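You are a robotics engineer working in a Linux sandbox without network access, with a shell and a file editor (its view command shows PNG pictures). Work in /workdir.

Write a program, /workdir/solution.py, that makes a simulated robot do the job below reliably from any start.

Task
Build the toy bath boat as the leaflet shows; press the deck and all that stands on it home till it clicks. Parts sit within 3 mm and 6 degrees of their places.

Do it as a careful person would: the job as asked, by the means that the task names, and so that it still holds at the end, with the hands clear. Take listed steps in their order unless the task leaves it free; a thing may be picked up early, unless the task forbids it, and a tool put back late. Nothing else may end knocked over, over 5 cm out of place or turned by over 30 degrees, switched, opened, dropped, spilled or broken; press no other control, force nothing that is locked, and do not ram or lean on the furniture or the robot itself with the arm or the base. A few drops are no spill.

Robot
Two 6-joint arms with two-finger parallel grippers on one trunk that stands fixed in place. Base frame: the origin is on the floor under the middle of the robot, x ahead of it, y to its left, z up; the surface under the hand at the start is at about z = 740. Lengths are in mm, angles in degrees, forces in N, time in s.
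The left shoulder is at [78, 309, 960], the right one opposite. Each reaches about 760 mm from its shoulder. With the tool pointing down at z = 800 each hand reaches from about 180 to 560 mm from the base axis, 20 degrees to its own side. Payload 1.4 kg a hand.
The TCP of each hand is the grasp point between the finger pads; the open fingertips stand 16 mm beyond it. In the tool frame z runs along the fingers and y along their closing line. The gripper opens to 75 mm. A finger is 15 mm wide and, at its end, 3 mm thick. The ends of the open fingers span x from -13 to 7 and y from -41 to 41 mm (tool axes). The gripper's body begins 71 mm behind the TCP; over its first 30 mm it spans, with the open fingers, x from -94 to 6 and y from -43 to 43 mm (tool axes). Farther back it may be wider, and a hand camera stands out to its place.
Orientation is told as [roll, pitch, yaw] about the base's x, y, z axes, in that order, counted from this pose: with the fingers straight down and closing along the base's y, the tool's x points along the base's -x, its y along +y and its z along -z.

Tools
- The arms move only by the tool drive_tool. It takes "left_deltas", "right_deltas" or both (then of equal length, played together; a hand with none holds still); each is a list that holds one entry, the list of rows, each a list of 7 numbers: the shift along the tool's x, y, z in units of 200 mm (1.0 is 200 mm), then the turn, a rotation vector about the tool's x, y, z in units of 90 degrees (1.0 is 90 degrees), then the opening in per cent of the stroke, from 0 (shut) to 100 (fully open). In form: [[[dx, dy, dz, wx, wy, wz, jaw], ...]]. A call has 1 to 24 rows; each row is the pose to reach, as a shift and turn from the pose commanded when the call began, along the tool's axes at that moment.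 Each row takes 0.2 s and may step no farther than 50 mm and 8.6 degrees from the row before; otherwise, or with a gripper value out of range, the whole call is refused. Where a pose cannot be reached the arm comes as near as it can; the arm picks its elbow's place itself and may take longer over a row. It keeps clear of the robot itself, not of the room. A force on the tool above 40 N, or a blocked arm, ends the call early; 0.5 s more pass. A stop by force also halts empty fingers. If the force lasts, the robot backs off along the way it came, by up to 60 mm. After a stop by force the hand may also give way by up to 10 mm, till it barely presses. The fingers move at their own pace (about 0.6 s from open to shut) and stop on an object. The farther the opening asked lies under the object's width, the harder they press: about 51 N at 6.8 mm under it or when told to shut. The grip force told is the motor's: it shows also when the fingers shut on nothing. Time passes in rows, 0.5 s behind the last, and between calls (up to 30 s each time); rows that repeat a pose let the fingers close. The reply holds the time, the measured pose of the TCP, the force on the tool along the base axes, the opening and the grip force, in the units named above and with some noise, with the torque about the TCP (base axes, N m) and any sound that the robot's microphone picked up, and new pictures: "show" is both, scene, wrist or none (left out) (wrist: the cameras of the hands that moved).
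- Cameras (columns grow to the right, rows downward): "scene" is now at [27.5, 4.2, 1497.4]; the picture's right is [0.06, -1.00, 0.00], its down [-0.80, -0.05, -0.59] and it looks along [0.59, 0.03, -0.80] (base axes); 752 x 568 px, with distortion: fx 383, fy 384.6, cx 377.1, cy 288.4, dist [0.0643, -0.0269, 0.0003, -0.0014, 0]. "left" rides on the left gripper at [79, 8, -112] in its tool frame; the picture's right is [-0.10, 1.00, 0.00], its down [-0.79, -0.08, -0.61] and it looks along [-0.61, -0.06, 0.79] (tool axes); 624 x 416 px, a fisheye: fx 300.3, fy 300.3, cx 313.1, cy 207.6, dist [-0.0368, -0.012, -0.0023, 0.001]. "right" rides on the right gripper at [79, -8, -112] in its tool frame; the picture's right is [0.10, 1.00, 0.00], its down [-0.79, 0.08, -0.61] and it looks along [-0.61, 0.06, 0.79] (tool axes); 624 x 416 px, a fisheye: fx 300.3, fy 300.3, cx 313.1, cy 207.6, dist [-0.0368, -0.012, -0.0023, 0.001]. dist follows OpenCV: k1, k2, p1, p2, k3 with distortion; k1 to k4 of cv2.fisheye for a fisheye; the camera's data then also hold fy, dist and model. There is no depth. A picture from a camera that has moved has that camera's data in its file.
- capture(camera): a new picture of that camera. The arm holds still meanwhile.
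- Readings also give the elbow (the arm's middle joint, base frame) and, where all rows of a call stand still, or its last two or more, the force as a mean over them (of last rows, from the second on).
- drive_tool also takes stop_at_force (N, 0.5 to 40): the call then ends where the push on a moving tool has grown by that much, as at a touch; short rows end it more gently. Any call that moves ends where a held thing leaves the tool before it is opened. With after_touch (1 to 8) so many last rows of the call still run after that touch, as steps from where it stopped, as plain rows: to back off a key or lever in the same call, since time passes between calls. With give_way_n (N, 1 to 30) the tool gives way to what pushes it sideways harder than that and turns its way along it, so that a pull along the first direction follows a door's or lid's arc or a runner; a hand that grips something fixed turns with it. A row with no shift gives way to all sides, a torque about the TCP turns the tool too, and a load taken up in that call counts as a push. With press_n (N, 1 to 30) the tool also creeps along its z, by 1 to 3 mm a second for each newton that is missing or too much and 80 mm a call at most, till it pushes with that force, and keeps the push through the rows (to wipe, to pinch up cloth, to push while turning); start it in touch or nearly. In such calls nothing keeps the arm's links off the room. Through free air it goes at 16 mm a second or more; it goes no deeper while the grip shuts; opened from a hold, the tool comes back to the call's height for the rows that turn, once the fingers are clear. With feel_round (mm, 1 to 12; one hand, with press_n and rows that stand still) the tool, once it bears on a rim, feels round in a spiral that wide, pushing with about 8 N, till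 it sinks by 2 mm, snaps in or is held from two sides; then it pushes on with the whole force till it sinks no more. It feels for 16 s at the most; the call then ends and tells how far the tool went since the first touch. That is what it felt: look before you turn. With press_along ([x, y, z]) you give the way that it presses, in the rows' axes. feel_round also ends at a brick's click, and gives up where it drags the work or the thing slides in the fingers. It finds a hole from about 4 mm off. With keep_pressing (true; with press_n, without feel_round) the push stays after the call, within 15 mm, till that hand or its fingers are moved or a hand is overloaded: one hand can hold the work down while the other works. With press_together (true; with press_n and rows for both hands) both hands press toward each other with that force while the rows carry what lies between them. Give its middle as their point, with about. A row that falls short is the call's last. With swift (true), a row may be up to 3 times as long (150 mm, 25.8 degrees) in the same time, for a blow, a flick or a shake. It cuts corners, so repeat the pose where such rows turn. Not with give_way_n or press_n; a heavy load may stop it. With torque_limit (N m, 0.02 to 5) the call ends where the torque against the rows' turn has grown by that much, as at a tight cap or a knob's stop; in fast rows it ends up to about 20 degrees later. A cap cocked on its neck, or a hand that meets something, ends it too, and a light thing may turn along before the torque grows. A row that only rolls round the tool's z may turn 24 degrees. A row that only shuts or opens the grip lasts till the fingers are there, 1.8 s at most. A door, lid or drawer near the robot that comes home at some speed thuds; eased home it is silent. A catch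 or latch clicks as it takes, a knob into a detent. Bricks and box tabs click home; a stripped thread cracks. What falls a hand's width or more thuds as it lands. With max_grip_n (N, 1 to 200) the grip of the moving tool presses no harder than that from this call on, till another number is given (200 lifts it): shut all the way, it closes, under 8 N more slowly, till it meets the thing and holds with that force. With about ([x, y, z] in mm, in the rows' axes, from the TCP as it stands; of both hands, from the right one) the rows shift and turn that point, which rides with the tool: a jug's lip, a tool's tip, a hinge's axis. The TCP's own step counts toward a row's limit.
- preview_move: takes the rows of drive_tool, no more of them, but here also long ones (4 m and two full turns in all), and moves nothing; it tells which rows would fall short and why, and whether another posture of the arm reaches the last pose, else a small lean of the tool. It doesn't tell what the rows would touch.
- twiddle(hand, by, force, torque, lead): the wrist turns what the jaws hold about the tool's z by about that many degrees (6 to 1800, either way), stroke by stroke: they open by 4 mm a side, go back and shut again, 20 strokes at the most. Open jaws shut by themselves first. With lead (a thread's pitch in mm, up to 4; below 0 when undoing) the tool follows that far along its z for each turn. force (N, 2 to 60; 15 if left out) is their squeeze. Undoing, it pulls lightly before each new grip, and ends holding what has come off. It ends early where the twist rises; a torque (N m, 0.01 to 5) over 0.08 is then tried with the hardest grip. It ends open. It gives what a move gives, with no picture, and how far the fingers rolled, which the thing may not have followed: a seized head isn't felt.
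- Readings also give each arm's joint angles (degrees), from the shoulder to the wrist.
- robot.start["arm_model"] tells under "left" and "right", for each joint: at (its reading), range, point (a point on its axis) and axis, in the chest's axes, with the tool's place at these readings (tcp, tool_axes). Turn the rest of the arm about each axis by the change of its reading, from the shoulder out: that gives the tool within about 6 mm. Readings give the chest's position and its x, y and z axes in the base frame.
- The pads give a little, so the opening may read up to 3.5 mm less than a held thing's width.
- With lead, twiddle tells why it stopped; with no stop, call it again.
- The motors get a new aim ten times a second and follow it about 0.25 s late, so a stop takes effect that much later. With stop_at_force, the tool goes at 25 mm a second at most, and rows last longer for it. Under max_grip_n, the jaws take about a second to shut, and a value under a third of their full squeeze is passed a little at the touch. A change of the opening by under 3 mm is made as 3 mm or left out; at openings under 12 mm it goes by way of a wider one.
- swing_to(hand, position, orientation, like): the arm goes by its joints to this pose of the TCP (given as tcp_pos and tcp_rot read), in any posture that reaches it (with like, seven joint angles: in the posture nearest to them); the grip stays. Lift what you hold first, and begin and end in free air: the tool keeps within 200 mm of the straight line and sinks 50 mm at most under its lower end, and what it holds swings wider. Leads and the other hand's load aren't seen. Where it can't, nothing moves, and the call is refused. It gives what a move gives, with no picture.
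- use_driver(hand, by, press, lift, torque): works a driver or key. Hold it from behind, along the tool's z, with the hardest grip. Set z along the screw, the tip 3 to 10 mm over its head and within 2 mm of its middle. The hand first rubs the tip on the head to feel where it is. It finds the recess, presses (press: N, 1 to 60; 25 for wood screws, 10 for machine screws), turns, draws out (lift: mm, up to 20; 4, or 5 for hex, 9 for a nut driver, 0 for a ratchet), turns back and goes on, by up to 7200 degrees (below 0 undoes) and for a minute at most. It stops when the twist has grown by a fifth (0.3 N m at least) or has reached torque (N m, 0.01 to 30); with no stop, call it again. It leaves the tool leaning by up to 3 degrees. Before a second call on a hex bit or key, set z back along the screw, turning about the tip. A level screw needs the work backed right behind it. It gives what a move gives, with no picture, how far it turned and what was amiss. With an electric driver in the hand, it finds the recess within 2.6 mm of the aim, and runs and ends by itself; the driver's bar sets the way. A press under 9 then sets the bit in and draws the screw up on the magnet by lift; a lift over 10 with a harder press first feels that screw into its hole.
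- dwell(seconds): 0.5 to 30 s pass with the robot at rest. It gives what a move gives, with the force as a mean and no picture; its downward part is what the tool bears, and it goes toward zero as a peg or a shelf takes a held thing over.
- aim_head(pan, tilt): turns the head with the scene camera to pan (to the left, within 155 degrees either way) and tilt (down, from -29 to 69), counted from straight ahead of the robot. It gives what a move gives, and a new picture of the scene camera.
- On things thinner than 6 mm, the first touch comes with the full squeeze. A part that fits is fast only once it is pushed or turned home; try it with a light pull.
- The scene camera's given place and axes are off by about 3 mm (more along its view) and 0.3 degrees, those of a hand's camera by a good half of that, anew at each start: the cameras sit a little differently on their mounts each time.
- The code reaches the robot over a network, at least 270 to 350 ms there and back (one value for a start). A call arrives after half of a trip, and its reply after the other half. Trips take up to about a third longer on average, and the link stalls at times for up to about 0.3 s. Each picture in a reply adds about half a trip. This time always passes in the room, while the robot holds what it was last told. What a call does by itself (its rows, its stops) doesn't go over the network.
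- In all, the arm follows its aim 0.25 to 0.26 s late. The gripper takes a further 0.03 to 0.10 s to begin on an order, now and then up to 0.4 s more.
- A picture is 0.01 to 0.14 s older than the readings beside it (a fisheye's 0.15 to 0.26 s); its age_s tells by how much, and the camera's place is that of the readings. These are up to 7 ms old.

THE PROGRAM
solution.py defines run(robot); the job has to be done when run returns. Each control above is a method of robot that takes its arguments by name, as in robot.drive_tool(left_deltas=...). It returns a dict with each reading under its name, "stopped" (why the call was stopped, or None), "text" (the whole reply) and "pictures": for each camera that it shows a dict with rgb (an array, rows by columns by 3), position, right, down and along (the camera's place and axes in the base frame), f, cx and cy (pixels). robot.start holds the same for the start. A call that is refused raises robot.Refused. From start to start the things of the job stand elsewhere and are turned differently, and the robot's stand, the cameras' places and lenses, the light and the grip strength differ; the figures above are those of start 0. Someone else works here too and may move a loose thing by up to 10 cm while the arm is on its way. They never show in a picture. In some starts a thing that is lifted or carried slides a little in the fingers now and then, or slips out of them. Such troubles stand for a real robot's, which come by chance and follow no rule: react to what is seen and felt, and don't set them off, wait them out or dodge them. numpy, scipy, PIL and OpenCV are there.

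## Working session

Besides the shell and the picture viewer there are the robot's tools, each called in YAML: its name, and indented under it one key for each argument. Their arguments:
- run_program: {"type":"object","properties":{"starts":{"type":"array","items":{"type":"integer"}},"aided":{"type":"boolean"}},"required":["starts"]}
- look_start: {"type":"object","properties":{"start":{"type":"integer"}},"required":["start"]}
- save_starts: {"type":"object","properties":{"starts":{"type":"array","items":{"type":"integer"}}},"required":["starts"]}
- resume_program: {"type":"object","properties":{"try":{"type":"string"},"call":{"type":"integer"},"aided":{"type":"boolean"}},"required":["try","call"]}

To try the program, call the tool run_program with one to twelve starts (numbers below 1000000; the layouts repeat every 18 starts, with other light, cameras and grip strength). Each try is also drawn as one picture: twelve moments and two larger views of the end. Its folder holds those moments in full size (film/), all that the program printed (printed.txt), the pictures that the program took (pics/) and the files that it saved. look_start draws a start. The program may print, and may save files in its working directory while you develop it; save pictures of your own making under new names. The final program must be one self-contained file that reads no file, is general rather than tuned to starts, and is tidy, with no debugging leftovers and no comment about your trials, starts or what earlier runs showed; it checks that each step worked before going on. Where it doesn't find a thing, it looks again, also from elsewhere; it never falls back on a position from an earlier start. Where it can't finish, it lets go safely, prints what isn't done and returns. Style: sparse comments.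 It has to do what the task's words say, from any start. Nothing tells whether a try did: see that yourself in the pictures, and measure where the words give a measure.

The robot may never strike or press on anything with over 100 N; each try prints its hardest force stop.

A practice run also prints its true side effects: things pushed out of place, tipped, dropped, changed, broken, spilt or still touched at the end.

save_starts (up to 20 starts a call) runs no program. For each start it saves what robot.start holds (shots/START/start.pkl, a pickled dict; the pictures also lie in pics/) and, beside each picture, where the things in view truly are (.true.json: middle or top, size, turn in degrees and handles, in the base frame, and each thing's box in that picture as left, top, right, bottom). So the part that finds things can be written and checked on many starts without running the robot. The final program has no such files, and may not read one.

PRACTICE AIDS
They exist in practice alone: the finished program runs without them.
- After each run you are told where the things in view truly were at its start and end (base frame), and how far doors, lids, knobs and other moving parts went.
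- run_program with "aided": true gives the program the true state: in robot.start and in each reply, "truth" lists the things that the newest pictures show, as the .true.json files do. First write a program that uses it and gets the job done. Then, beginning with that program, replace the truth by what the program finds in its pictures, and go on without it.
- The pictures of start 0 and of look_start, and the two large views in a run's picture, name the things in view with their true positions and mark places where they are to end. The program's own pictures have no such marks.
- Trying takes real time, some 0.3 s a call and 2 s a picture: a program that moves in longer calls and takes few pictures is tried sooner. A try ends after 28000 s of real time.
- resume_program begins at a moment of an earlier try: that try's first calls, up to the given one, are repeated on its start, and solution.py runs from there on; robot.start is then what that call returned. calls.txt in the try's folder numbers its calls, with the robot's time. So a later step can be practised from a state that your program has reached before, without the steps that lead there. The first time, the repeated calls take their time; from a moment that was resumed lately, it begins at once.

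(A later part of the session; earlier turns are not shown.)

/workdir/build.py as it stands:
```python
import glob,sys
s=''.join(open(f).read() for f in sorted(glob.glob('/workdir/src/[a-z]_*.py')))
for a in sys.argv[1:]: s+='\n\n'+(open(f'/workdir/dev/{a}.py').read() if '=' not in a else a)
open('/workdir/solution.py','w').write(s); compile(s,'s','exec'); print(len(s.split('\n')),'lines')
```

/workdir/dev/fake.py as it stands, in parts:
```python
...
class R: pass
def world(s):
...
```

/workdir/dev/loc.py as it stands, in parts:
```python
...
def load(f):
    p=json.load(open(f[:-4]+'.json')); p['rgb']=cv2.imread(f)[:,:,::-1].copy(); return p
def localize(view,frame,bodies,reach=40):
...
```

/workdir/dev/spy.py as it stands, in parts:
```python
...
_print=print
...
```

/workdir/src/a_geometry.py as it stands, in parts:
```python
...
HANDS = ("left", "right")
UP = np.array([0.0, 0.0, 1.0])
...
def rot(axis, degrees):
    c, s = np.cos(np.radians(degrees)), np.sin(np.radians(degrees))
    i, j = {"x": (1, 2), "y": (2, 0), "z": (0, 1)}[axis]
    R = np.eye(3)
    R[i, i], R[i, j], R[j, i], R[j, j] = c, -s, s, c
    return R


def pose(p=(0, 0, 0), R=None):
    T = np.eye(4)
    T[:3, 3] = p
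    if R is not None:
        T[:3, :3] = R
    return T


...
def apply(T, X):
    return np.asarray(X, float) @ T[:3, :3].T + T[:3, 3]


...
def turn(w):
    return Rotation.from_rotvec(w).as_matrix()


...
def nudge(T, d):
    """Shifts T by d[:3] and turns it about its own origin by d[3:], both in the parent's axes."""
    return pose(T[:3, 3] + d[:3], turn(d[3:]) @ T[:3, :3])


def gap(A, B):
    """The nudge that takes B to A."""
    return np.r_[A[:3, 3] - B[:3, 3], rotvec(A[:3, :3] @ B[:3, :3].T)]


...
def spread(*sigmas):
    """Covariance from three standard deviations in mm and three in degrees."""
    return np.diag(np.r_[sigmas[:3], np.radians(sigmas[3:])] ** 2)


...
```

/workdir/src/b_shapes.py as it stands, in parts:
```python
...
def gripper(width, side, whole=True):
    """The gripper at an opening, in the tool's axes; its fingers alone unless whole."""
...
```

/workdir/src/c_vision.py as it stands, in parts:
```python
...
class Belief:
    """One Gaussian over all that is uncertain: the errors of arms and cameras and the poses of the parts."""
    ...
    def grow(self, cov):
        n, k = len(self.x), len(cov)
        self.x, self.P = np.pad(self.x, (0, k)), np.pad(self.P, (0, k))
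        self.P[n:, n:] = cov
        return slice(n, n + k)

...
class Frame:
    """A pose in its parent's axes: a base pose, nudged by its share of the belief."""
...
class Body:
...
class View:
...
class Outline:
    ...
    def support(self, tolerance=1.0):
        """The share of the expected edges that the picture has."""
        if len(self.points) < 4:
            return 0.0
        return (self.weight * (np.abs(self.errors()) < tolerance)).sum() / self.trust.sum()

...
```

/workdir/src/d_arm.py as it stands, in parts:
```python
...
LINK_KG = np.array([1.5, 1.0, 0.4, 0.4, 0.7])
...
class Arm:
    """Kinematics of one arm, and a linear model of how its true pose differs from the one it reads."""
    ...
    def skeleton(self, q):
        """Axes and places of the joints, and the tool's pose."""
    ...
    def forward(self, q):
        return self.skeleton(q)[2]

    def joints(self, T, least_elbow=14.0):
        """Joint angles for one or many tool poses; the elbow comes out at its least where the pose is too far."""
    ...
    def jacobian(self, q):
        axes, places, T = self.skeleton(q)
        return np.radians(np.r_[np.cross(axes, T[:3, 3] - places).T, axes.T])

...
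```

```bash
cd /workdir; python build.py spy; cd dev; cat > t21.py <<'E'
from loc import *
import pickle
res={}
for s in map(int,sys.argv[1:]):
    job=world(s); out,known=pickle.load(open(f'/workdir/runs/014_start{s}/out.pkl','rb'))
    bodies=[Body(p.shape,Frame(p.T)) for p in job.rig.known if p.kind not in ['ballast','pennant']]
    L=[]
    for o in out:
        arm=job.rig.arms[HANDS.index(o['hand'])]; best=None
        for reach in (45,20,70):
            b=Belief(); H=Frame(o['est'],None,b,b.grow(spread(15,15,15,3,3,3)))
            v=View(o['pic'],Frame(o['mount'],H),[Body(gripper(75,arm.side),H)])
            try: ol=localize(v,H,bodies,reach)
            except Exception as e: continue
            sc=sum(x.support() for x in ol)
            if not best or sc>best[0]: best=(sc,len(ol),H.T,np.sqrt(np.diag(b.P)))
            if len(ol)>=5 and sc>.7*len(ol): break
        if best and best[1]>=3 and best[0]>2.2: L.append(dict(hand=o['hand'],k=o['k'],aim=o['aim'],read=o['read'],true=best[2],n=best[1],sc=best[0],t=o['t'],est=o['est']))
    pickle.dump(L,open(f'/tmp/loc{s}.pkl','wb')); solution._print(s,len(L),len(out))
E
(OMP_NUM_THREADS=1 python t21.py 11 8 6 & OMP_NUM_THREADS=1 python t21.py 13 17; wait)
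cat > t22.py <<'E'
from loc import *
import pickle
P=solution._print; np.set_printoptions(precision=1,suppress=True,linewidth=200)
arms={h:Arm(h,Belief()) for h in HANDS}
for s in map(int,sys.argv[1:]):
    L=pickle.load(open(f'/tmp/loc{s}.pkl','rb'))
    for a,b in zip(L,L[1:]):
        if a['k']==0 and b['k']==1 and b['t']-a['t']<5:
            arm=arms[a['hand']]; q=arm.joints(b['read']); R=np.kron(np.eye(2),rot('z',q[0]*arm.signs[0]).T); sc=[1,1,1,57.3,57.3,57.3]
            P(s,a['hand'][0],b['n'],q.round(),'e',R@gap(b['true'],b['read'])*sc,'dq',(arm.joints(b['true'])-q)[1:4],'late true',R@gap(b['true'],a['true'])[:6]*sc,'read',(R@gap(b['read'],a['read']))[:3])
E
python t22.py 11
```

```text
1990 lines
13 120 120
17 120 120
11 120 120
8 120 120
6 120 120
11 l 11 [41. 50. 63. 77. 91. -9.] e [-0.1  2.5 -1.6 -0.1  0.2  0.8] dq [ 0.3 -0.1 -0. ] late true [ 0.  0. -0. -0. -0. -0.] read [0.1 0.1 0. ]
11 l 7 [ 45.  48.  63.  78.  89. -13.] e [ 0.1  2.2 -2.4  0.2  0.5  1. ] dq [ 0.7 -0.6  0.3] late true [ 0.  -0.1  0.1  0.  -0.  -0. ] read [ 0.  -0.   0.1]
11 l 9 [ 51.  34. 110. -11. 100.  61.] e [-3.8  4.6 -5.5 -0.1  1.2 -0.1] dq [0.3 0.1 0.7] late true [-0.1 -0.2  0.1 -0.  -0.  -0. ] read [-0.  -0.1  0.1]
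11 l 15 [ -7.  50.  61.  82.  81. -11.] e [ 3.   0.2  0.6 -0.8  0.   0.9] dq [ 0.8 -1.5  0.7] late true [ 0. -0. -0.  0.  0. -0.] read [ 0.1 -0.  -0. ]
11 l 10 [ 29.  39.  96.  54.  93. -29.] e [ 1.1  1.8 -0.8 -0.4  0.1  0.9] dq [ 0.4 -0.6  0.2] late true [-0.1 -0.   0.1  0.   0.  -0. ] read [-0.1 -0.  -0. ]
11 l 9 [  2.  33. 101.  36.  83.   3.] e [ 0.9  0.5  1.8 -1.   0.9  0.3] dq [ 0.7 -1.6  1.8] late true [ 0.1  0.3  0.6 -0.1 -0.1  0.1] read [-0.1  0.  -0. ]
11 l 12 [ 53.  49.  58.  74. 106.  73.] e [-2.3  2.6 -3.   0.1  0.6  0.6] dq [0.3 0.3 0.2] late true [ 0.1  0.   0.   0.  -0.   0. ] read [0.2 0.  0. ]
11 l 12 [ 44.  30.  97.  32. 101.  58.] e [-2.9  1.9 -2.7 -0.   0.8  0.2] dq [0.2 0.2 0.4] late true [-0.1  0.1 -0.   0.   0.   0. ] read [-0.1  0.1 -0. ]
11 l 7 [45. 41. 80. 59. 83. -5.] e [-1.2  3.6 -1.9  0.2  0.6  0.9] dq [ 0.4 -0.1  0.2] late true [ 0.2 -0.1  0.   0.   0.  -0. ] read [ 0.1 -0.1  0. ]
11 l 11 [29. 60. 46. 83. 72. 11.] e [ 1.7  3.3 -1.3 -0.1  0.4  0.6] dq [ 1.1 -1.7  1. ] late true [ 0.  0. -0. -0. -0.  0.] read [ 0.1 -0.1 -0.1]
11 l 11 [ 2. 31. 91. 60. 83. 22.] e [ 1.7  1.   1.6 -0.8  0.3  0.6] dq [ 0.5 -1.   0.8] late true [-0.1  0.1 -0.1  0.  -0.   0. ] read [0. 0. 0.]
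11 l 8 [ 56.  43.  83.  47. 105. -55.] e [-3.4  2.3 -4.4 -0.1  0.9  0.6] dq [ 0.6 -0.   0.4] late true [ 0.  -0.1 -0.1  0.  -0.  -0. ] read [ 0.1 -0.1 -0.1]
11 l 13 [  5.  56.  50.  81.  88. -27.] e [ 2.2  0.5 -0.9 -0.8  0.1  0.7] dq [ 1.1 -1.9  0.9] late true [ 0.1 -0.1  0.  -0.  -0.   0. ] read [0.1 0.  0. ]
11 l 14 [ 31.  12. 125.  13.  87.   0.] e [-1.5  2.7 -0.5 -0.2  0.5  0.3] dq [ 0.1 -0.2  0.6] late true [-0.1 -0.1 -0.  -0.   0.  -0. ] read [-0.1 -0.1 -0. ]
11 l 9 [ 39.  36.  78.  71.  79. -43.] e [-0.   2.1 -0.9 -0.   0.4  0.9] dq [ 0.4 -0.4  0.3] late true [ 0.  -0.1  0.1 -0.  -0.  -0. ] read [ 0.1 -0.1  0. ]
11 l 10 [27. 47. 56. 77. 95. 65.] e [-1.   2.2  0.5 -0.5  0.4  0.4] dq [ 0.2 -0.4  0.6] late true [ 0.1  0.1  0.1 -0.   0.   0. ] read [0.1 0.1 0.1]
11 l 12 [21. 36. 81. 59. 95. 22.] e [-0.4  1.1  0.  -0.5  0.4  0.4] dq [ 0.3 -0.4  0.5] late true [0. 0. 0. 0. 0. 0.] read [-0.1  0.1 -0. ]
11 l 13 [ 9. 49. 71. 74. 97. -9.] e [ 2.8 -0.2 -0.3 -0.8 -0.1  0.8] dq [ 0.7 -1.3  0.6] late true [ 0.  0. -0.  0. -0.  0.] read [ 0.1  0.  -0.1]
11 l 7 [49. 55. 56. 36. 88. 54.] e [-4.2  2.5 -4.7 -0.   1.3 -0. ] dq [0.3 0.  1. ] late true [ 0.1  0.1 -0.1  0.  -0.   0. ] read [-0.   0.  -0.1]
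11 l 8 [14. 53. 55. 69. 71. 56.] e [ 0.2  4.5  0.1 -0.6  0.8  0.4] dq [ 0.9 -1.4  1.4] late true [ 0.1 -0.   0.2  0.  -0.  -0. ] read [ 0.1 -0.2  0.2]
11 l 7 [ 62.  32.  88.  53.  88. -33.] e [-3.6  2.4 -3.8  0.1  1.1  0.5] dq [0.5 0.1 0.5] late true [-0.1 -0.   0.1 -0.  -0.  -0. ] read [ 0.1 -0.1  0. ]
11 l 8 [38. 56. 56. 40. 82. 65.] e [-3.1  3.6 -3.  -0.2  1.2 -0. ] dq [ 0.6 -0.8  1.5] late true [-0.   0.1 -0.1 -0.   0.   0. ] read [-0.   0.  -0.1]
11 l 8 [ 17.  55.  46.  86.  87. -42.] e [ 1.3  0.  -1.4 -0.7  0.2  0.7] dq [ 0.9 -1.3  0.6] late true [0.1 0.  0.1 0.  0.  0. ] read [ 0. -0.  0.]
11 l 13 [ 33.   6. 134.  -1.  95.  24.] e [-2.   2.6 -1.  -0.3  0.6 -0.1] dq [ 0.  -0.1  0.7] late true [-0.1 -0.  -0.1 -0.   0.   0. ] read [-0.1  0.  -0.1]
11 l 10 [ 24.  46.  64.  42.  98. -57.] e [-2.9 -0.3 -2.4 -0.9  0.4 -0. ] dq [-0.4  0.9 -0.1] late true [ 0.   0.1  0.2  0.  -0.   0. ] read [0.1 0.2 0. ]
11 l 7 [ 51.  54.  59.  68.  78. -34.] e [-1.6  2.7 -3.3  0.2  0.9  0.5] dq [ 0.8 -0.6  0.6] late true [-0.   0.  -0.1 -0.   0.   0. ] read [-0.1  0.1 -0.1]
11 l 7 [ 21.  25. 108.  15.  76. -53.] e [-2.7  0.9 -1.1 -0.6  0.7  0.1] dq [-0.1  0.1  0.6] late true [-0.  0. -0. -0.  0. -0.] read [-0.1 -0.  -0. ]
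11 l 7 [ 52.  60.  49.  38. 103. -13.] e [-3.5  2.7 -6.2 -0.   1.   0. ] dq [0.3 0.4 0.2] late true [ 0.1 -0.1 -0.   0.  -0.   0. ] read [ 0.1 -0.1  0.1]
11 l 11 [50. 36. 90. 41. 92. 23.] e [-2.4  2.3 -3.   0.1  1.   0.3] dq [ 0.6 -0.3  0.7] late true [-0.1  0.1  0.1 -0.   0.   0. ] read [-0.1 -0.1  0.1]
11 l 10 [ 47.  34.  82.  69.  84. -29.] e [-0.8  0.9 -2.3  0.1  0.4  0.5] dq [ 0.4  0.  -0. ] late true [-0.   0.1  0.1 -0.  -0.   0. ] read [ 0.  -0.   0.1]
11 r 9 [ 3. 60. 46. 87. 79. 32.] e [-5.6 -1.5 -6.5 -0.1 -6.8 -1.4] dq [-10.9  19.7 -15.8] late true [-0.3  0.  -0.2 -0.   0.1 -0. ] read [-0.3  0.  -0.3]
11 r 13 [31. 34. 94. 59. 97. 13.] e [ 2.8 11.5 -3.8  0.2 -6.7 -1.6] dq [-5.   7.3 -8.7] late true [ 5.8  0.2  2.8  0.  -0.9  0. ] read [5.  0.1 2.4]
11 r 7 [ 55.  37.  89.  47.  85. -33.] e [ 8.5 19.4  1.8  0.2 -6.1 -1.4] dq [-3.6  5.6 -8.4] late true [ 0.1  0.1  0.   0.  -0.   0. ] read [0.1 0.1 0. ]
11 r 8 [ 43.  65.  40.  88.  81. -28.] e [ 0.1 16.3 -8.3 -0.3 -6.3 -1.3] dq [ -9.7  18.5 -15.6] late true [-15.7  -0.6 -12.   -0.1   3.3  -0. ] read [-1.6  0.  -1.3]
11 r 7 [16. 35. 95. 29. 89. 40.] e [-2.   5.1 11.9  0.5 -6.2 -0.9] dq [-5.8  8.3 -8.7] late true [ 0.  -0.1  0.1  0.   0.  -0. ] read [-0.  -0.1  0.1]
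11 r 11 [23. 53. 48. 87. 89. 54.] e [-2.   6.7 -3.5 -0.  -6.5 -1.5] dq [ -9.5  16.6 -13.6] late true [-0.1  0.1 -0.1  0.   0.1  0. ] read [-0.2  0.1 -0.1]
11 r 11 [44. 62. 32. 72. 86. 71.] e [-4.1 15.1  4.   0.1 -5.7 -1.2] dq [-12.2  23.2 -16.9] late true [-0.1 -0.  -0.2  0.   0.1 -0. ] read [-0.1  0.  -0.1]
11 r 8 [ 48.  44.  84.  20. 111.  32.] e [ 1.7 16.6 12.2  0.5 -6.2 -1. ] dq [-4.2  7.  -7.9] late true [24.6  1.4 24.4  0.1 -4.2  0. ] read [3.  0.1 3.1]
11 r 12 [ -1.  38.  90.  43.  73. -50.] e [-0.5 -1.4  7.2  0.5 -6.4 -1.2] dq [-6.   9.  -9.6] late true [-0.1 -0.1 -0.1 -0.   0.  -0. ] read [-0.1 -0.1 -0.1]
11 r 9 [ 45.  56.  47.  62. 107. -13.] e [ 1.5 17.9  3.3  0.5 -6.4 -1. ] dq [ -7.5  13.5 -11.6] late true [-0.1 -0.1 -0.1  0.  -0.   0. ] read [-0. -0.  0.]
11 r 6 [ 11.  19. 109.  61.  96. -43.] e [ 1.4  5.6  0.2  0.2 -6.4 -1.3] dq [-5.2  5.3 -6.2] late true [ 0.1 -0.1  0.   0.   0.1 -0. ] read [-0.1  0.  -0. ]
11 r 11 [  7.  31.  99.  62.  86. -21.] e [ 0.4  2.7 -5.1  0.1 -7.2 -1.3] dq [-6.   8.1 -9.4] late true [ 0.1 -0.   0.   0.  -0.  -0. ] read [ 0. -0.  0.]
11 r 9 [ 33.  65.  35.  88.  91. -27.] e [-6.  12.4 -6.2  0.1 -6.2 -1.5] dq [-12.4  23.4 -17.2] late true [-24.2  -0.4 -22.1  -0.2   5.4  -0. ] read [0.2 0.1 0.8]
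11 r 10 [ 32.  29. 115.  -7.  80. -15.] e [-4.3 11.  18.5  0.7 -6.1 -0.6] dq [-4.7  6.9 -8.6] late true [-0.1 -0.   0.   0.  -0.  -0. ] read [-0.1  0.1 -0. ]
11 r 7 [  2.   1. 149.  -3.  85.  64.] e [-5.1 -1.3 16.7  0.7 -6.7 -0.6] dq [-6.9  6.  -5.8] late true [-0.1 -0.1 -0.1 -0.  -0.  -0. ] read [-0.  -0.  -0.1]
11 r 10 [44. 64. 43. 74. 76. 50.] e [ 0.7 14.5 -1.5 -0.  -5.8 -1.4] dq [ -8.9  16.9 -14.6] late true [-1.8 -0.2 -1.5  0.   0.2  0. ] read [-0.1 -0.2 -0.3]
11 r 10 [  3.  29.  98.  23.  67. -79.] e [-6.3 -1.8 17.3  0.9 -6.1 -0.8] dq [-6.   8.2 -8.6] late true [-0.1 -0.1 -0.   0.  -0.  -0. ] read [-0.   1.4  0.4]
11 r 10 [-3. 37. 91. 63. 89. 16.] e [ 0.9 -1.9 -5.6  0.2 -7.3 -1.3] dq [ -6.1   9.  -10.3] late true [ 0.1 -0.1 -0.1  0.  -0.  -0. ] read [ 0.1 -0.   0. ]
11 r 6 [ 59.  65.  41.  87. 102. -59.] e [ 6.1 21.5 -8.   0.2 -6.4 -1.6] dq [ -6.   11.8 -11.5] late true [ 1.2  0.1 -0.3  0.  -0.1  0. ] read [0.3 0.4 0.2]
11 r 11 [ -8.  49.  81.  70.  87. -10.] e [-0.  -4.  -7.6 -0.  -7.1 -1.4] dq [ -6.1   9.9 -10.9] late true [ 0.1  0.  -0.1  0.   0.  -0. ] read [0. 0. 0.]
11 r 7 [10. 34. 92. 37. 82. 26.] e [-1.7  0.2 10.2  0.6 -6.2 -1. ] dq [-6.   8.4 -8.6] late true [ 0.   0.1  0.   0.  -0.   0. ] read [0. 0. 0.]
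11 r 9 [40. 68. 33. 78. 92. -9.] e [-5.5 13.9 -3.4  0.3 -6.  -1.4] dq [-12.8  24.7 -17.9] late true [-12.2  -0.3 -10.6  -0.1   2.6   0. ] read [-1.5  0.  -1.8]
11 r 9 [ 30.  33.  86.  74.  84. -50.] e [ 2.  12.7 -4.4  0.1 -6.7 -1.3] dq [-5.7  7.8 -9.2] late true [33.3  0.7 18.8  0.3 -5.8  0.4] read [ 6.4 -0.1  3.2]
11 r 9 [ 31.  45.  74.  68.  84. -48.] e [ 1.4 10.4 -1.5  0.3 -6.3 -1.5] dq [ -5.9   9.5 -10.1] late true [ 0.3  0.2 -0.   0.  -0.   0. ] read [-0.1  0.1 -0.2]
11 r 9 [14. 65. 34. 88. 99.  2.] e [-11.5   5.   -5.9   0.5  -6.3  -1.1] dq [-14.5  27.2 -18.8] late true [-12.   -0.3  -9.5  -0.    2.6  -0. ] read [-1.6 -0.1 -1.4]
11 r 12 [ 30.  28. 101.  32.  95. -10.] e [ 0.7 10.7  8.5  0.7 -6.4 -1.1] dq [-5.2  6.9 -7.9] late true [50.8  1.4 37.6  0.2 -8.  -0.1] read [2.9 0.1 2.3]
11 r 9 [ 29.  57.  46.  87.  81. -20.] e [-1.8 11.5 -6.1 -0.  -6.2 -1.4] dq [ -9.4  16.8 -14. ] late true [-0.3 -0.1 -0.3  0.   0.   0. ] read [ 0.1  0.3 -0.1]
11 r 8 [ 23.  65.  37.  87.  86. -45.] e [-7.1  9.2 -5.6  0.2 -6.1 -1.3] dq [-12.3  23.2 -17.2] late true [-0.8 -0.2 -0.6 -0.   0.2 -0. ] read [-0.4 -0.  -0.2]
11 r 10 [ -9.  28. 101.  58.  75. -61.] e [ 1.5 -4.9  1.2  0.2 -6.5 -1.2] dq [-5.6  7.  -7.9] late true [31.8  0.5 12.9  0.4 -4.4  0.1] read [7.9 0.3 3.7]
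11 r 12 [ 25.  18. 129.  -2.  82.  62.] e [-5.1  6.6 17.7  0.7 -6.2 -0.8] dq [-5.3  6.5 -7.7] late true [-0.1  0.1  0.   0.   0.   0. ] read [-0.1  0.  -0. ]
```

```bash
cd /workdir/dev; cat > t23.py <<'E'
from loc import *
import pickle
P=solution._print; np.set_printoptions(precision=1,suppress=True,linewidth=200)
arms={h:Arm(h,Belief()) for h in HANDS}
for s in map(int,sys.argv[1:]):
    L=pickle.load(open(f'/tmp/loc{s}.pkl','rb'))
    for h in HANDS:
      M=[x for x in L if x['hand']==h]; arm=arms[h]; dq=lambda x:(arm.joints(x['true'])-arm.joints(x['read']))
      P(s,h,'median dq',np.median([dq(x) for x in M],0),'sd',np.std([dq(x) for x in M[1::2]],0))
      for p,a,b in zip(M[1::2],M[2::2],M[3::2]):
        if np.linalg.norm(gap(b['true'],a['true'])[:3])>2: P('   q3',arm.joints(p['read'])[2].round(),arm.joints(p['aim'])[2].round(),'->',arm.joints(b['read'])[2].round(),arm.joints(b['aim'])[2].round(),'prev',dq(p)[1:4],'arr',dq(a)[1:4],'fin',dq(b)[1:4],'T',round(a['t']-p['t'],1),'read-aim arr',(arm.joints(a['read'])-arm.joints(a['aim']))[1:4])
E
python t23.py 11 8 6 13 17
```

```text
11 left median dq [-0.4  0.4 -0.3  0.6 -0.4  0.2] sd [0.1 0.3 0.7 0.4 0.4 0.3]
11 right median dq [ 1.1 -6.1  9.7 -9.9 -0.2  2.2] sd [1.  2.9 6.6 3.7 0.5 1. ]
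   q3 46.0 47.0 -> 94.0 94.0 prev [-10.9  19.7 -15.8] arr [-5.1  7.5 -8.7] fin [-5.   7.3 -8.7] T 3.4 read-aim arr [ 0.2  1.5 -0.3]
   q3 89.0 90.0 -> 40.0 41.0 prev [-3.6  5.6 -8.4] arr [ -9.7  15.4 -15.4] fin [ -9.7  18.5 -15.6] T 3.5 read-aim arr [ 0.5 -1.4  0.8]
   q3 32.0 34.0 -> 84.0 83.0 prev [-12.2  23.2 -16.9] arr [-4.1 10.6 -7.9] fin [-4.2  7.  -7.9] T 3.3 read-aim arr [0.6 1.3 0.2]
   q3 99.0 99.0 -> 35.0 35.0 prev [-6.   8.1 -9.4] arr [-12.6  17.8 -16.9] fin [-12.4  23.4 -17.2] T 4.0 read-aim arr [ 1.5 -0.8  0.7]
   q3 149.0 149.0 -> 43.0 44.0 prev [-6.9  6.  -5.8] arr [ -8.6  16.1 -14.2] fin [ -8.9  16.9 -14.6] T 5.3 read-aim arr [ 0.3 -1.7  0.7]
   q3 92.0 92.0 -> 33.0 32.0 prev [-6.   8.4 -8.6] arr [-12.8  22.7 -18. ] fin [-12.8  24.7 -17.9] T 4.9 read-aim arr [ 0.6 -0.1  0. ]
   q3 33.0 32.0 -> 86.0 85.0 prev [-12.8  24.7 -17.9] arr [-5.6 12.8 -9.7] fin [-5.7  7.8 -9.2] T 3.4 read-aim arr [-0.1  2.7 -0.3]
   q3 74.0 73.0 -> 34.0 35.0 prev [ -5.9   9.5 -10.1] arr [-14.7  25.3 -19. ] fin [-14.5  27.2 -18.8] T 5.9 read-aim arr [ 1.1 -2.4  1.2]
   q3 34.0 35.0 -> 101.0 100.0 prev [-14.5  27.2 -18.8] arr [-5.  14.4 -8.1] fin [-5.2  6.9 -7.9] T 3.6 read-aim arr [ 0.2  1.7 -0.7]
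   q3 37.0 37.0 -> 101.0 100.0 prev [-12.3  23.2 -17.2] arr [-6.6 11.1 -8.1] fin [-5.6  7.  -7.9] T 3.8 read-aim arr [ 0.   1.9 -0.2]
8 left median dq [ 0.7 -3.2  4.3 -5.   1.2  2.1] sd [0.6 1.  2.4 1.6 0.4 0.5]
   q3 84.0 84.0 -> 31.0 34.0 prev [-2.5  3.7 -4.1] arr [ -7.6  13.1 -10.2] fin [ -7.5  14.3 -10.1] T 4.0 read-aim arr [ 1.1 -3.1  0.9]
8 right median dq [ 0.1 -0.8  1.2 -0.9  0.3  2.2] sd [0.2 0.3 0.8 0.5 0.2 0.3]
6 left median dq [-1.7  3.9 -5.   6.4 -0.4 -1.9] sd [0.9 1.2 2.8 1.7 0.6 0.9]
6 right median dq [ 0.5 -1.3  1.4 -1.4  0.5 -2.5] sd [0.2 0.4 1.  0.8 0.4 0.3]
13 left median dq [-0.4  2.2 -2.7  3.3  0.9 -3.1] sd [0.6 0.4 1.2 0.8 0.4 0.6]
13 right median dq [ 0.4  0.9 -1.3  1.1  1.1 -4.3] sd [0.3 0.9 1.7 1.  0.2 0.3]
17 left median dq [-0.2  1.8 -2.4  2.7  0.9  5.3] sd [0.5 0.5 1.3 0.8 0.7 0.5]
17 right median dq [-0.3  1.2 -1.4  2.   0.6 -3. ] sd [0.3 0.6 1.2 0.8 0.3 0.4]
```

```bash
cd /workdir/dev; cat > t24.py <<'E'
from loc import *
import pickle
from scipy.optimize import least_squares
P=solution._print; np.set_printoptions(precision=2,suppress=True,linewidth=220)
arms={h:Arm(h,Belief()) for h in HANDS}
W=np.array([1,1,1,250,250,250])
def sag(arm,q):
    axes, places, T = arm.skeleton(q)
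    centres = np.array([places[1:3].mean(0), places[2:4].mean(0), places[4], places[5], apply(T, [-34, 0, -80])])
    return np.array([axes[j] @ np.cross(LINK_KG[max(j - 1, 0):] @ (centres[max(j - 1, 0):] - places[j]), -UP) for j in range(6)]) / 102
def model(arm,x,d,opt):
    q,J,Ja,sg=d['q'],d['J'],d['Ja'],d['sag']
    dq=x[:6]+x[6:9]@np.eye(6)[1:4]*sg
    if 'slope' in opt: dq=dq+x[19:25]*np.radians(q-[0,30,100,40,90,0])
    JJ=(Ja if 'aim' in opt else J)*W[:,None]
    t=np.r_[x[9:12],0,0,0]
    if 'tilt' in opt: t=t+np.radians(np.r_[np.cross(x[25:28],d['read'][:3,3]-arm.foot),x[25:28]])
    if 'lin' in opt: T=nudge(d['read'],J@dq+t)
    else:
        lam=x[18]**2 if 'damp' in opt else 0
        T=arm.forward(q+dq+np.linalg.solve(JJ.T@JJ+lam*np.eye(6),JJ.T@(t*W)))
    return T@pose(x[12:15],turn(np.radians(x[15:18])))
def data(s,h):
    arm=arms[h]; M=[x for x in pickle.load(open(f'/tmp/loc{s}.pkl','rb')) if x['hand']==h and x['k']==1]
    for d in M: d['q']=arm.joints(d['read']); d['J']=arm.jacobian(d['q']); d['Ja']=arm.jacobian(arm.joints(d['aim'])); d['sag']=sag(arm,d['q'])
    return M
def fit(s,h,opt):
    arm=arms[h]; M=data(s,h); x0=np.zeros(28); x0[18]=.3
    f=lambda x:np.r_[np.concatenate([gap(model(arm,x,d,opt),d['true'])*W for d in M]),(x-x0)*0.02,x[12:15]*.5,x[15:18]*3]
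    r=least_squares(f,x0,loss='soft_l1'); e=r.fun[:6*len(M)].reshape(-1,6)
    return r.x,np.sqrt((e[:,:3]**2).sum(1).mean()),np.sqrt((e[:,3:]**2).sum(1).mean())/250*57.3,e,M
if __name__=='__main__':
  for s,h in ((11,'right'),(8,'left'),(6,'left'),(13,'right')):
    for opt in ('lin','lin slope tilt','','aim','damp','damp aim','damp slope','damp tilt','damp slope tilt'):
        x,a,b,e,M=fit(s,h,opt); P(s,h,f'{opt:16s} {a:.2f} {b:.3f}',x[:12],x[18].round(2),x[19:] if 'slope' in opt or 'tilt' in opt else '')
E
python t24.py
```

```text
11 right lin              2.87 0.413 [ -0.16  -3.95  -0.1   -3.9   -0.26   1.14   0.27  -0.25   0.81 -27.23  -2.83 -10.55] 0.3 
11 right lin slope tilt   2.35 0.295 [ -0.03   1.2   -2.69  -4.8   -0.66   1.01  -0.12   0.22   0.59 -30.86  -3.24  -4.14] 0.3 [-0.58  1.42 -0.04  0.21 -0.36 -0.03 -0.23 -0.45 -0.03]
11 right                  1.63 0.387 [ -0.07  -1.84   0.32  -6.51  -0.13   1.18   0.12   0.11   0.31 -23.44  -1.42   1.35] 0.3 
11 right aim              1.58 0.385 [ -0.11  -2.14   0.19  -6.01  -0.14   1.14   0.14   0.05   0.36 -24.1   -1.01  -1.55] 0.3 
11 right damp             1.53 0.387 [ -0.09  -2.08   0.29  -6.09  -0.13   1.17   0.13   0.03   0.41 -24.26  -1.68  -1.07] -0.14 
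11 right damp aim         1.55 0.385 [ -0.12  -2.27   0.17  -5.8   -0.14   1.13   0.15   0.01   0.42 -24.55  -1.18  -2.72] -0.11 
11 right damp slope       1.51 0.379 [ -0.02  -1.7   -0.43  -5.99  -0.15   1.16   0.11   0.12   0.37 -25.27  -2.14  -0.67] -0.16 [-0.17  0.3   0.25  0.1  -0.09 -0.06  0.    0.    0.  ]
11 right damp tilt        1.08 0.272 [  4.03  -0.45  -0.09  -6.31  -0.58   1.11   0.06   0.07   0.34 -25.91  -1.73   0.33] 0.16 [-0.   -0.   -0.    0.   -0.    0.   -0.27 -0.71 -4.23]
11 right damp slope tilt  1.08 0.248 [  2.09   0.42  -0.69  -6.56  -0.63   1.11   0.01   0.17   0.44 -26.86  -2.17   2.67] 0.17 [-0.18  0.29  0.16  0.26 -0.54  0.01 -0.25 -0.78 -2.2 ]
8 left lin              1.18 0.295 [  0.24  -1.25  -0.09  -3.18   1.05   1.67   0.07   0.12   0.34 -11.24  -0.66  -0.18] 0.3 
8 left lin slope tilt   1.09 0.212 [  0.17   0.54  -1.02  -3.18   1.06   1.73  -0.04   0.25   0.13 -12.64   0.05   0.59] 0.3 [-0.2   0.66  0.09 -0.09 -0.58 -0.04 -0.11 -0.49 -0.17]
8 left                  1.05 0.300 [  0.28  -1.08  -0.06  -3.39   1.13   1.68   0.06   0.15   0.31 -10.53  -0.68   0.76] 0.3 
8 left aim              1.11 0.300 [  0.27  -1.1   -0.09  -3.3    1.14   1.67   0.06   0.14   0.32 -10.7   -0.8    0.35] 0.3 
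8 left damp             1.05 0.300 [  0.28  -1.08  -0.08  -3.37   1.13   1.68   0.06   0.15   0.31 -10.6   -0.69   0.7 ] 0.06 
8 left damp aim         1.11 0.300 [  0.27  -1.1   -0.09  -3.3    1.14   1.67   0.06   0.14   0.32 -10.7   -0.8    0.34] 0.0 
8 left damp slope       1.05 0.278 [  0.34  -0.47  -1.02  -3.13   1.14   1.7    0.01   0.29   0.   -11.41  -0.41   0.78] -0.13 [-0.16  0.45  0.09 -0.28 -0.35 -0.04  0.    0.    0.  ]
8 left damp tilt        1.00 0.238 [  2.5   -0.2   -0.08  -3.45   1.1    1.7    0.04   0.12   0.24 -11.49  -0.33   0.53] 0.12 [-0.    0.    0.    0.    0.    0.   -0.09 -0.55  2.22]
8 left damp slope tilt  1.01 0.210 [  4.47   0.46  -0.91  -3.3    1.1    1.73  -0.02   0.25   0.06 -12.21   0.02   1.21] 0.16 [-0.14  0.48  0.11 -0.15 -0.55 -0.02 -0.1  -0.57  4.12]
6 left lin              2.23 0.479 [ 0.08 -1.2  -0.18  4.34  0.19 -0.42  0.05  0.36  0.   22.67  0.16 -3.33] 0.3 
6 left lin slope tilt   1.12 0.213 [ 0.08  1.48 -0.21  4.23 -0.33 -0.1  -0.1   0.25  0.22 20.66  0.87 -2.35] 0.3 [-0.28  0.68 -0.12  0.02 -0.64 -0.06  0.17 -1.07 -0.08]
6 left                  2.23 0.545 [ 0.09 -0.95  0.    3.89  0.35 -0.41  0.04  0.39  0.01 23.43 -0.85 -0.87] 0.3 
6 left aim              2.22 0.547 [ 0.08 -1.   -0.04  3.99  0.35 -0.42  0.04  0.38  0.02 23.27 -0.81 -1.33] 0.3 
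6 left damp             2.23 0.541 [ 0.1  -1.03  0.17  3.96  0.35 -0.4   0.05  0.35  0.02 23.89 -0.97 -0.94] -0.26 
6 left damp aim         2.21 0.542 [ 0.09 -1.1   0.15  4.06  0.35 -0.41  0.05  0.34  0.02 23.83 -0.97 -1.31] -0.29 
6 left damp slope       2.22 0.530 [ 0.16  0.23  0.5   3.1   0.36 -0.44 -0.05  0.33  0.59 23.65 -0.82  2.79] 0.27 [-0.08  0.35 -0.03  0.62 -0.23 -0.15  0.    0.    0.  ]
6 left damp tilt        1.14 0.234 [ 0.94  0.07  0.74  4.33 -0.26 -0.12  0.03  0.11  0.17 22.62 -0.43 -3.64] -0.19 [ 0.    0.   -0.   -0.    0.   -0.    0.16 -1.2   0.95]
6 left damp slope tilt  1.07 0.198 [ 0.42  1.54 -0.12  4.   -0.26 -0.12 -0.07  0.25  0.43 21.24  0.32 -1.21] -0.09 [-0.23  0.68  0.17  0.36 -0.72 -0.04  0.12 -1.27  0.29]
13 right lin              1.28 0.361 [ 0.08 -1.59  1.03  0.73  1.01 -4.58  0.08 -0.09  0.53  4.62  5.19 -3.66] 0.3 
13 right lin slope tilt   1.06 0.276 [ 0.04 -0.07  0.85  0.41  0.71 -4.62  0.03 -0.09  0.66  3.08  4.8  -2.01] 0.3 [-0.21  0.06 -0.03  0.18 -0.86 -0.02  0.03 -0.66  0.04]
13 right                  1.26 0.358 [ 0.1  -1.57  1.06  0.61  1.03 -4.55  0.08 -0.07  0.52  4.75  5.24 -3.29] 0.3 
13 right aim              1.24 0.358 [ 0.1  -1.55  1.05  0.6   1.04 -4.55  0.08 -0.07  0.51  4.72  5.23 -3.2 ] 0.3 
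13 right damp             1.23 0.353 [ 0.09 -1.7   1.21  0.71  1.05 -4.56  0.09 -0.1   0.47  5.31  5.77 -4.25] -0.54 
13 right damp aim         1.20 0.353 [ 0.09 -1.69  1.2   0.72  1.05 -4.56  0.09 -0.1   0.47  5.3   5.77 -4.25] -0.55 
13 right damp slope       1.20 0.349 [ 0.19 -1.61  1.54  0.26  1.02 -4.57  0.12 -0.18  0.84  4.25  5.11 -2.  ] -0.37 [-0.21 -0.39  0.04  0.42 -0.37  0.01  0.    0.    0.  ]
13 right damp tilt        1.09 0.289 [ 0.64 -0.88  1.03  0.68  0.78 -4.59  0.07 -0.1   0.47  4.35  5.46 -4.24] -0.43 [-0.   -0.   -0.   -0.   -0.   -0.   -0.01 -0.58 -0.62]
13 right damp slope tilt  1.04 0.272 [ 1.79 -0.16  1.03  0.27  0.74 -4.62  0.03 -0.09  0.7   3.45  5.07 -1.67] 0.26 [-0.17  0.06 -0.02  0.26 -0.9  -0.02  0.04 -0.67 -1.72]
```

```bash
cd /workdir/dev; cat > t25.py <<'E'
from t24 import *
def fit2(s,h):
    arm=arms[h]; M=data(s,h); x0=np.zeros(28); x0[6:9]=[.04,.1,.3]
    w=np.r_[[.1]*6,10,10,4,[.02]*3,[.5]*3,[3]*3,1,[1]*6,1,1,50]
    f=lambda x:np.r_[np.concatenate([gap(model(arm,x,d,'slope tilt'),d['true'])*W for d in M]),(x-x0)*w]
    r=least_squares(f,x0,loss='soft_l1'); e=r.fun[:6*len(M)].reshape(-1,6)
    return r.x,e,M
X=[]
for s in (11,8,6,13,17):
    for h in HANDS:
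        x,e,M=fit2(s,h); arm=arms[h]; X.append(x)
        P(s,h[0],'off',x[:6],'sag',x[6:9],'t',x[9:12],'tool',x[12:15].round(1),x[15:18].round(1),'sl',x[19:25].round(1),'tilt',x[25:27],'res',e.std(0).round(1))
pickle.dump(X,open('/tmp/X.pkl','wb'))
E
python t25.py
```

```text
11 l off [-0.13  1.46 -0.45  0.43 -1.01  0.46] sag [-0.01  0.07  0.32] t [ 1.68  2.27 -1.82] tool [-1.1  0.3 -1.2] [-0.1 -0.1 -0. ] sl [-0.   0.3 -0.  -0.1 -0.5 -0.1] tilt [-0.1  -1.36] res [0.6 0.5 0.5 0.5 0.6 0.5]
11 r off [-0.16  0.03  0.34 -7.13 -0.62  1.13] sag [0.02 0.13 0.49] t [-24.55  -1.41   4.83] tool [-1.  -0.5 -0.9] [ 0.  -0.1  0. ] sl [ 0.   0.1 -0.   0.3 -0.5 -0. ] tilt [-0.29 -0.69] res [0.5 0.8 0.8 0.4 0.9 0.6]
8 l off [ 0.35 -0.14 -0.06 -3.47  1.1   1.75] sag [0.03 0.12 0.25] t [-11.24   0.     1.44] tool [-0.4  0.7 -1. ] [-0.1 -0.1 -0. ] sl [-0.1  0.1  0.1  0.  -0.5 -0. ] tilt [-0.08 -0.54] res [0.7 0.7 0.4 0.5 0.7 0.5]
8 r off [ 0.07  0.34  0.18 -0.85 -0.15  2.38] sag [0.02 0.06 0.52] t [-2.02 -1.54  0.01] tool [-1.   0.4 -0.1] [-0.  -0.1 -0. ] sl [-0.1  0.  -0.   0.1 -0.8  0. ] tilt [-0.12 -0.94] res [0.8 0.8 0.4 0.3 0.5 0.5]
6 l off [ 0.12  0.65  0.49  4.16 -0.25 -0.11] sag [0.01 0.12 0.34] t [21.37  0.28 -2.35] tool [-0.6  0.2 -0.1] [-0.1 -0.  -0. ] sl [-0.2  0.1  0.1  0.2 -0.7 -0. ] tilt [ 0.13 -1.26] res [0.7 0.8 0.4 0.4 0.6 0.5]
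6 r off [ 0.38  0.78 -0.25 -1.38  0.11 -2.64] sag [0.03 0.09 0.35] t [-4.58  0.17 -0.16] tool [-1.2  0.1 -1.6] [ 0.1 -0.1 -0. ] sl [-0.3  0.   0.1  0.2 -0.8  0. ] tilt [ 0.04 -1.19] res [0.5 0.7 0.4 0.5 0.6 0.5]
13 l off [ 0.15  0.73 -0.15  2.44  0.29 -2.36] sag [0.01 0.07 0.38] t [ 9.38 -2.01 -3.49] tool [-0.8  1.1 -0.5] [ 0.  -0.1 -0. ] sl [-0.2  0.1  0.  -0.  -0.6  0. ] tilt [ 0.07 -1.32] res [0.6 0.8 0.4 0.6 0.6 0.6]
13 r off [ 0.09 -0.03  0.28  0.45  0.75 -4.61] sag [0.01 0.05 0.36] t [ 3.22  4.92 -2.02] tool [-1.1  0.2 -1.2] [-0.  0. -0.] sl [-0.2  0.1 -0.  -0.1 -0.8 -0. ] tilt [ 0.03 -0.66] res [0.7 0.7 0.5 0.7 0.7 0.6]
17 l off [ 0.06  1.47 -0.27  1.56  0.94  5.53] sag [0.02 0.08 0.36] t [7.49 0.98 0.44] tool [-0.5  0.2 -0.2] [ 0.  -0.1 -0. ] sl [-0.2 -0.1  0.  -0.  -0.5 -0.1] tilt [-0.01 -1.52] res [0.4 0.8 0.6 0.5 0.7 0.5]
17 r off [ 0.22 -0.18  0.17  1.02  0.05 -2.63] sag [0.03 0.07 0.12] t [ 5.58  1.67 -2.36] tool [-1.2  1.2 -1.4] [ 0.  -0.1 -0. ] sl [-0.5 -0.  -0.  -0.1 -0.6  0. ] tilt [-0.25 -0.64] res [0.7 0.7 0.6 0.6 0.7 0.5]
```

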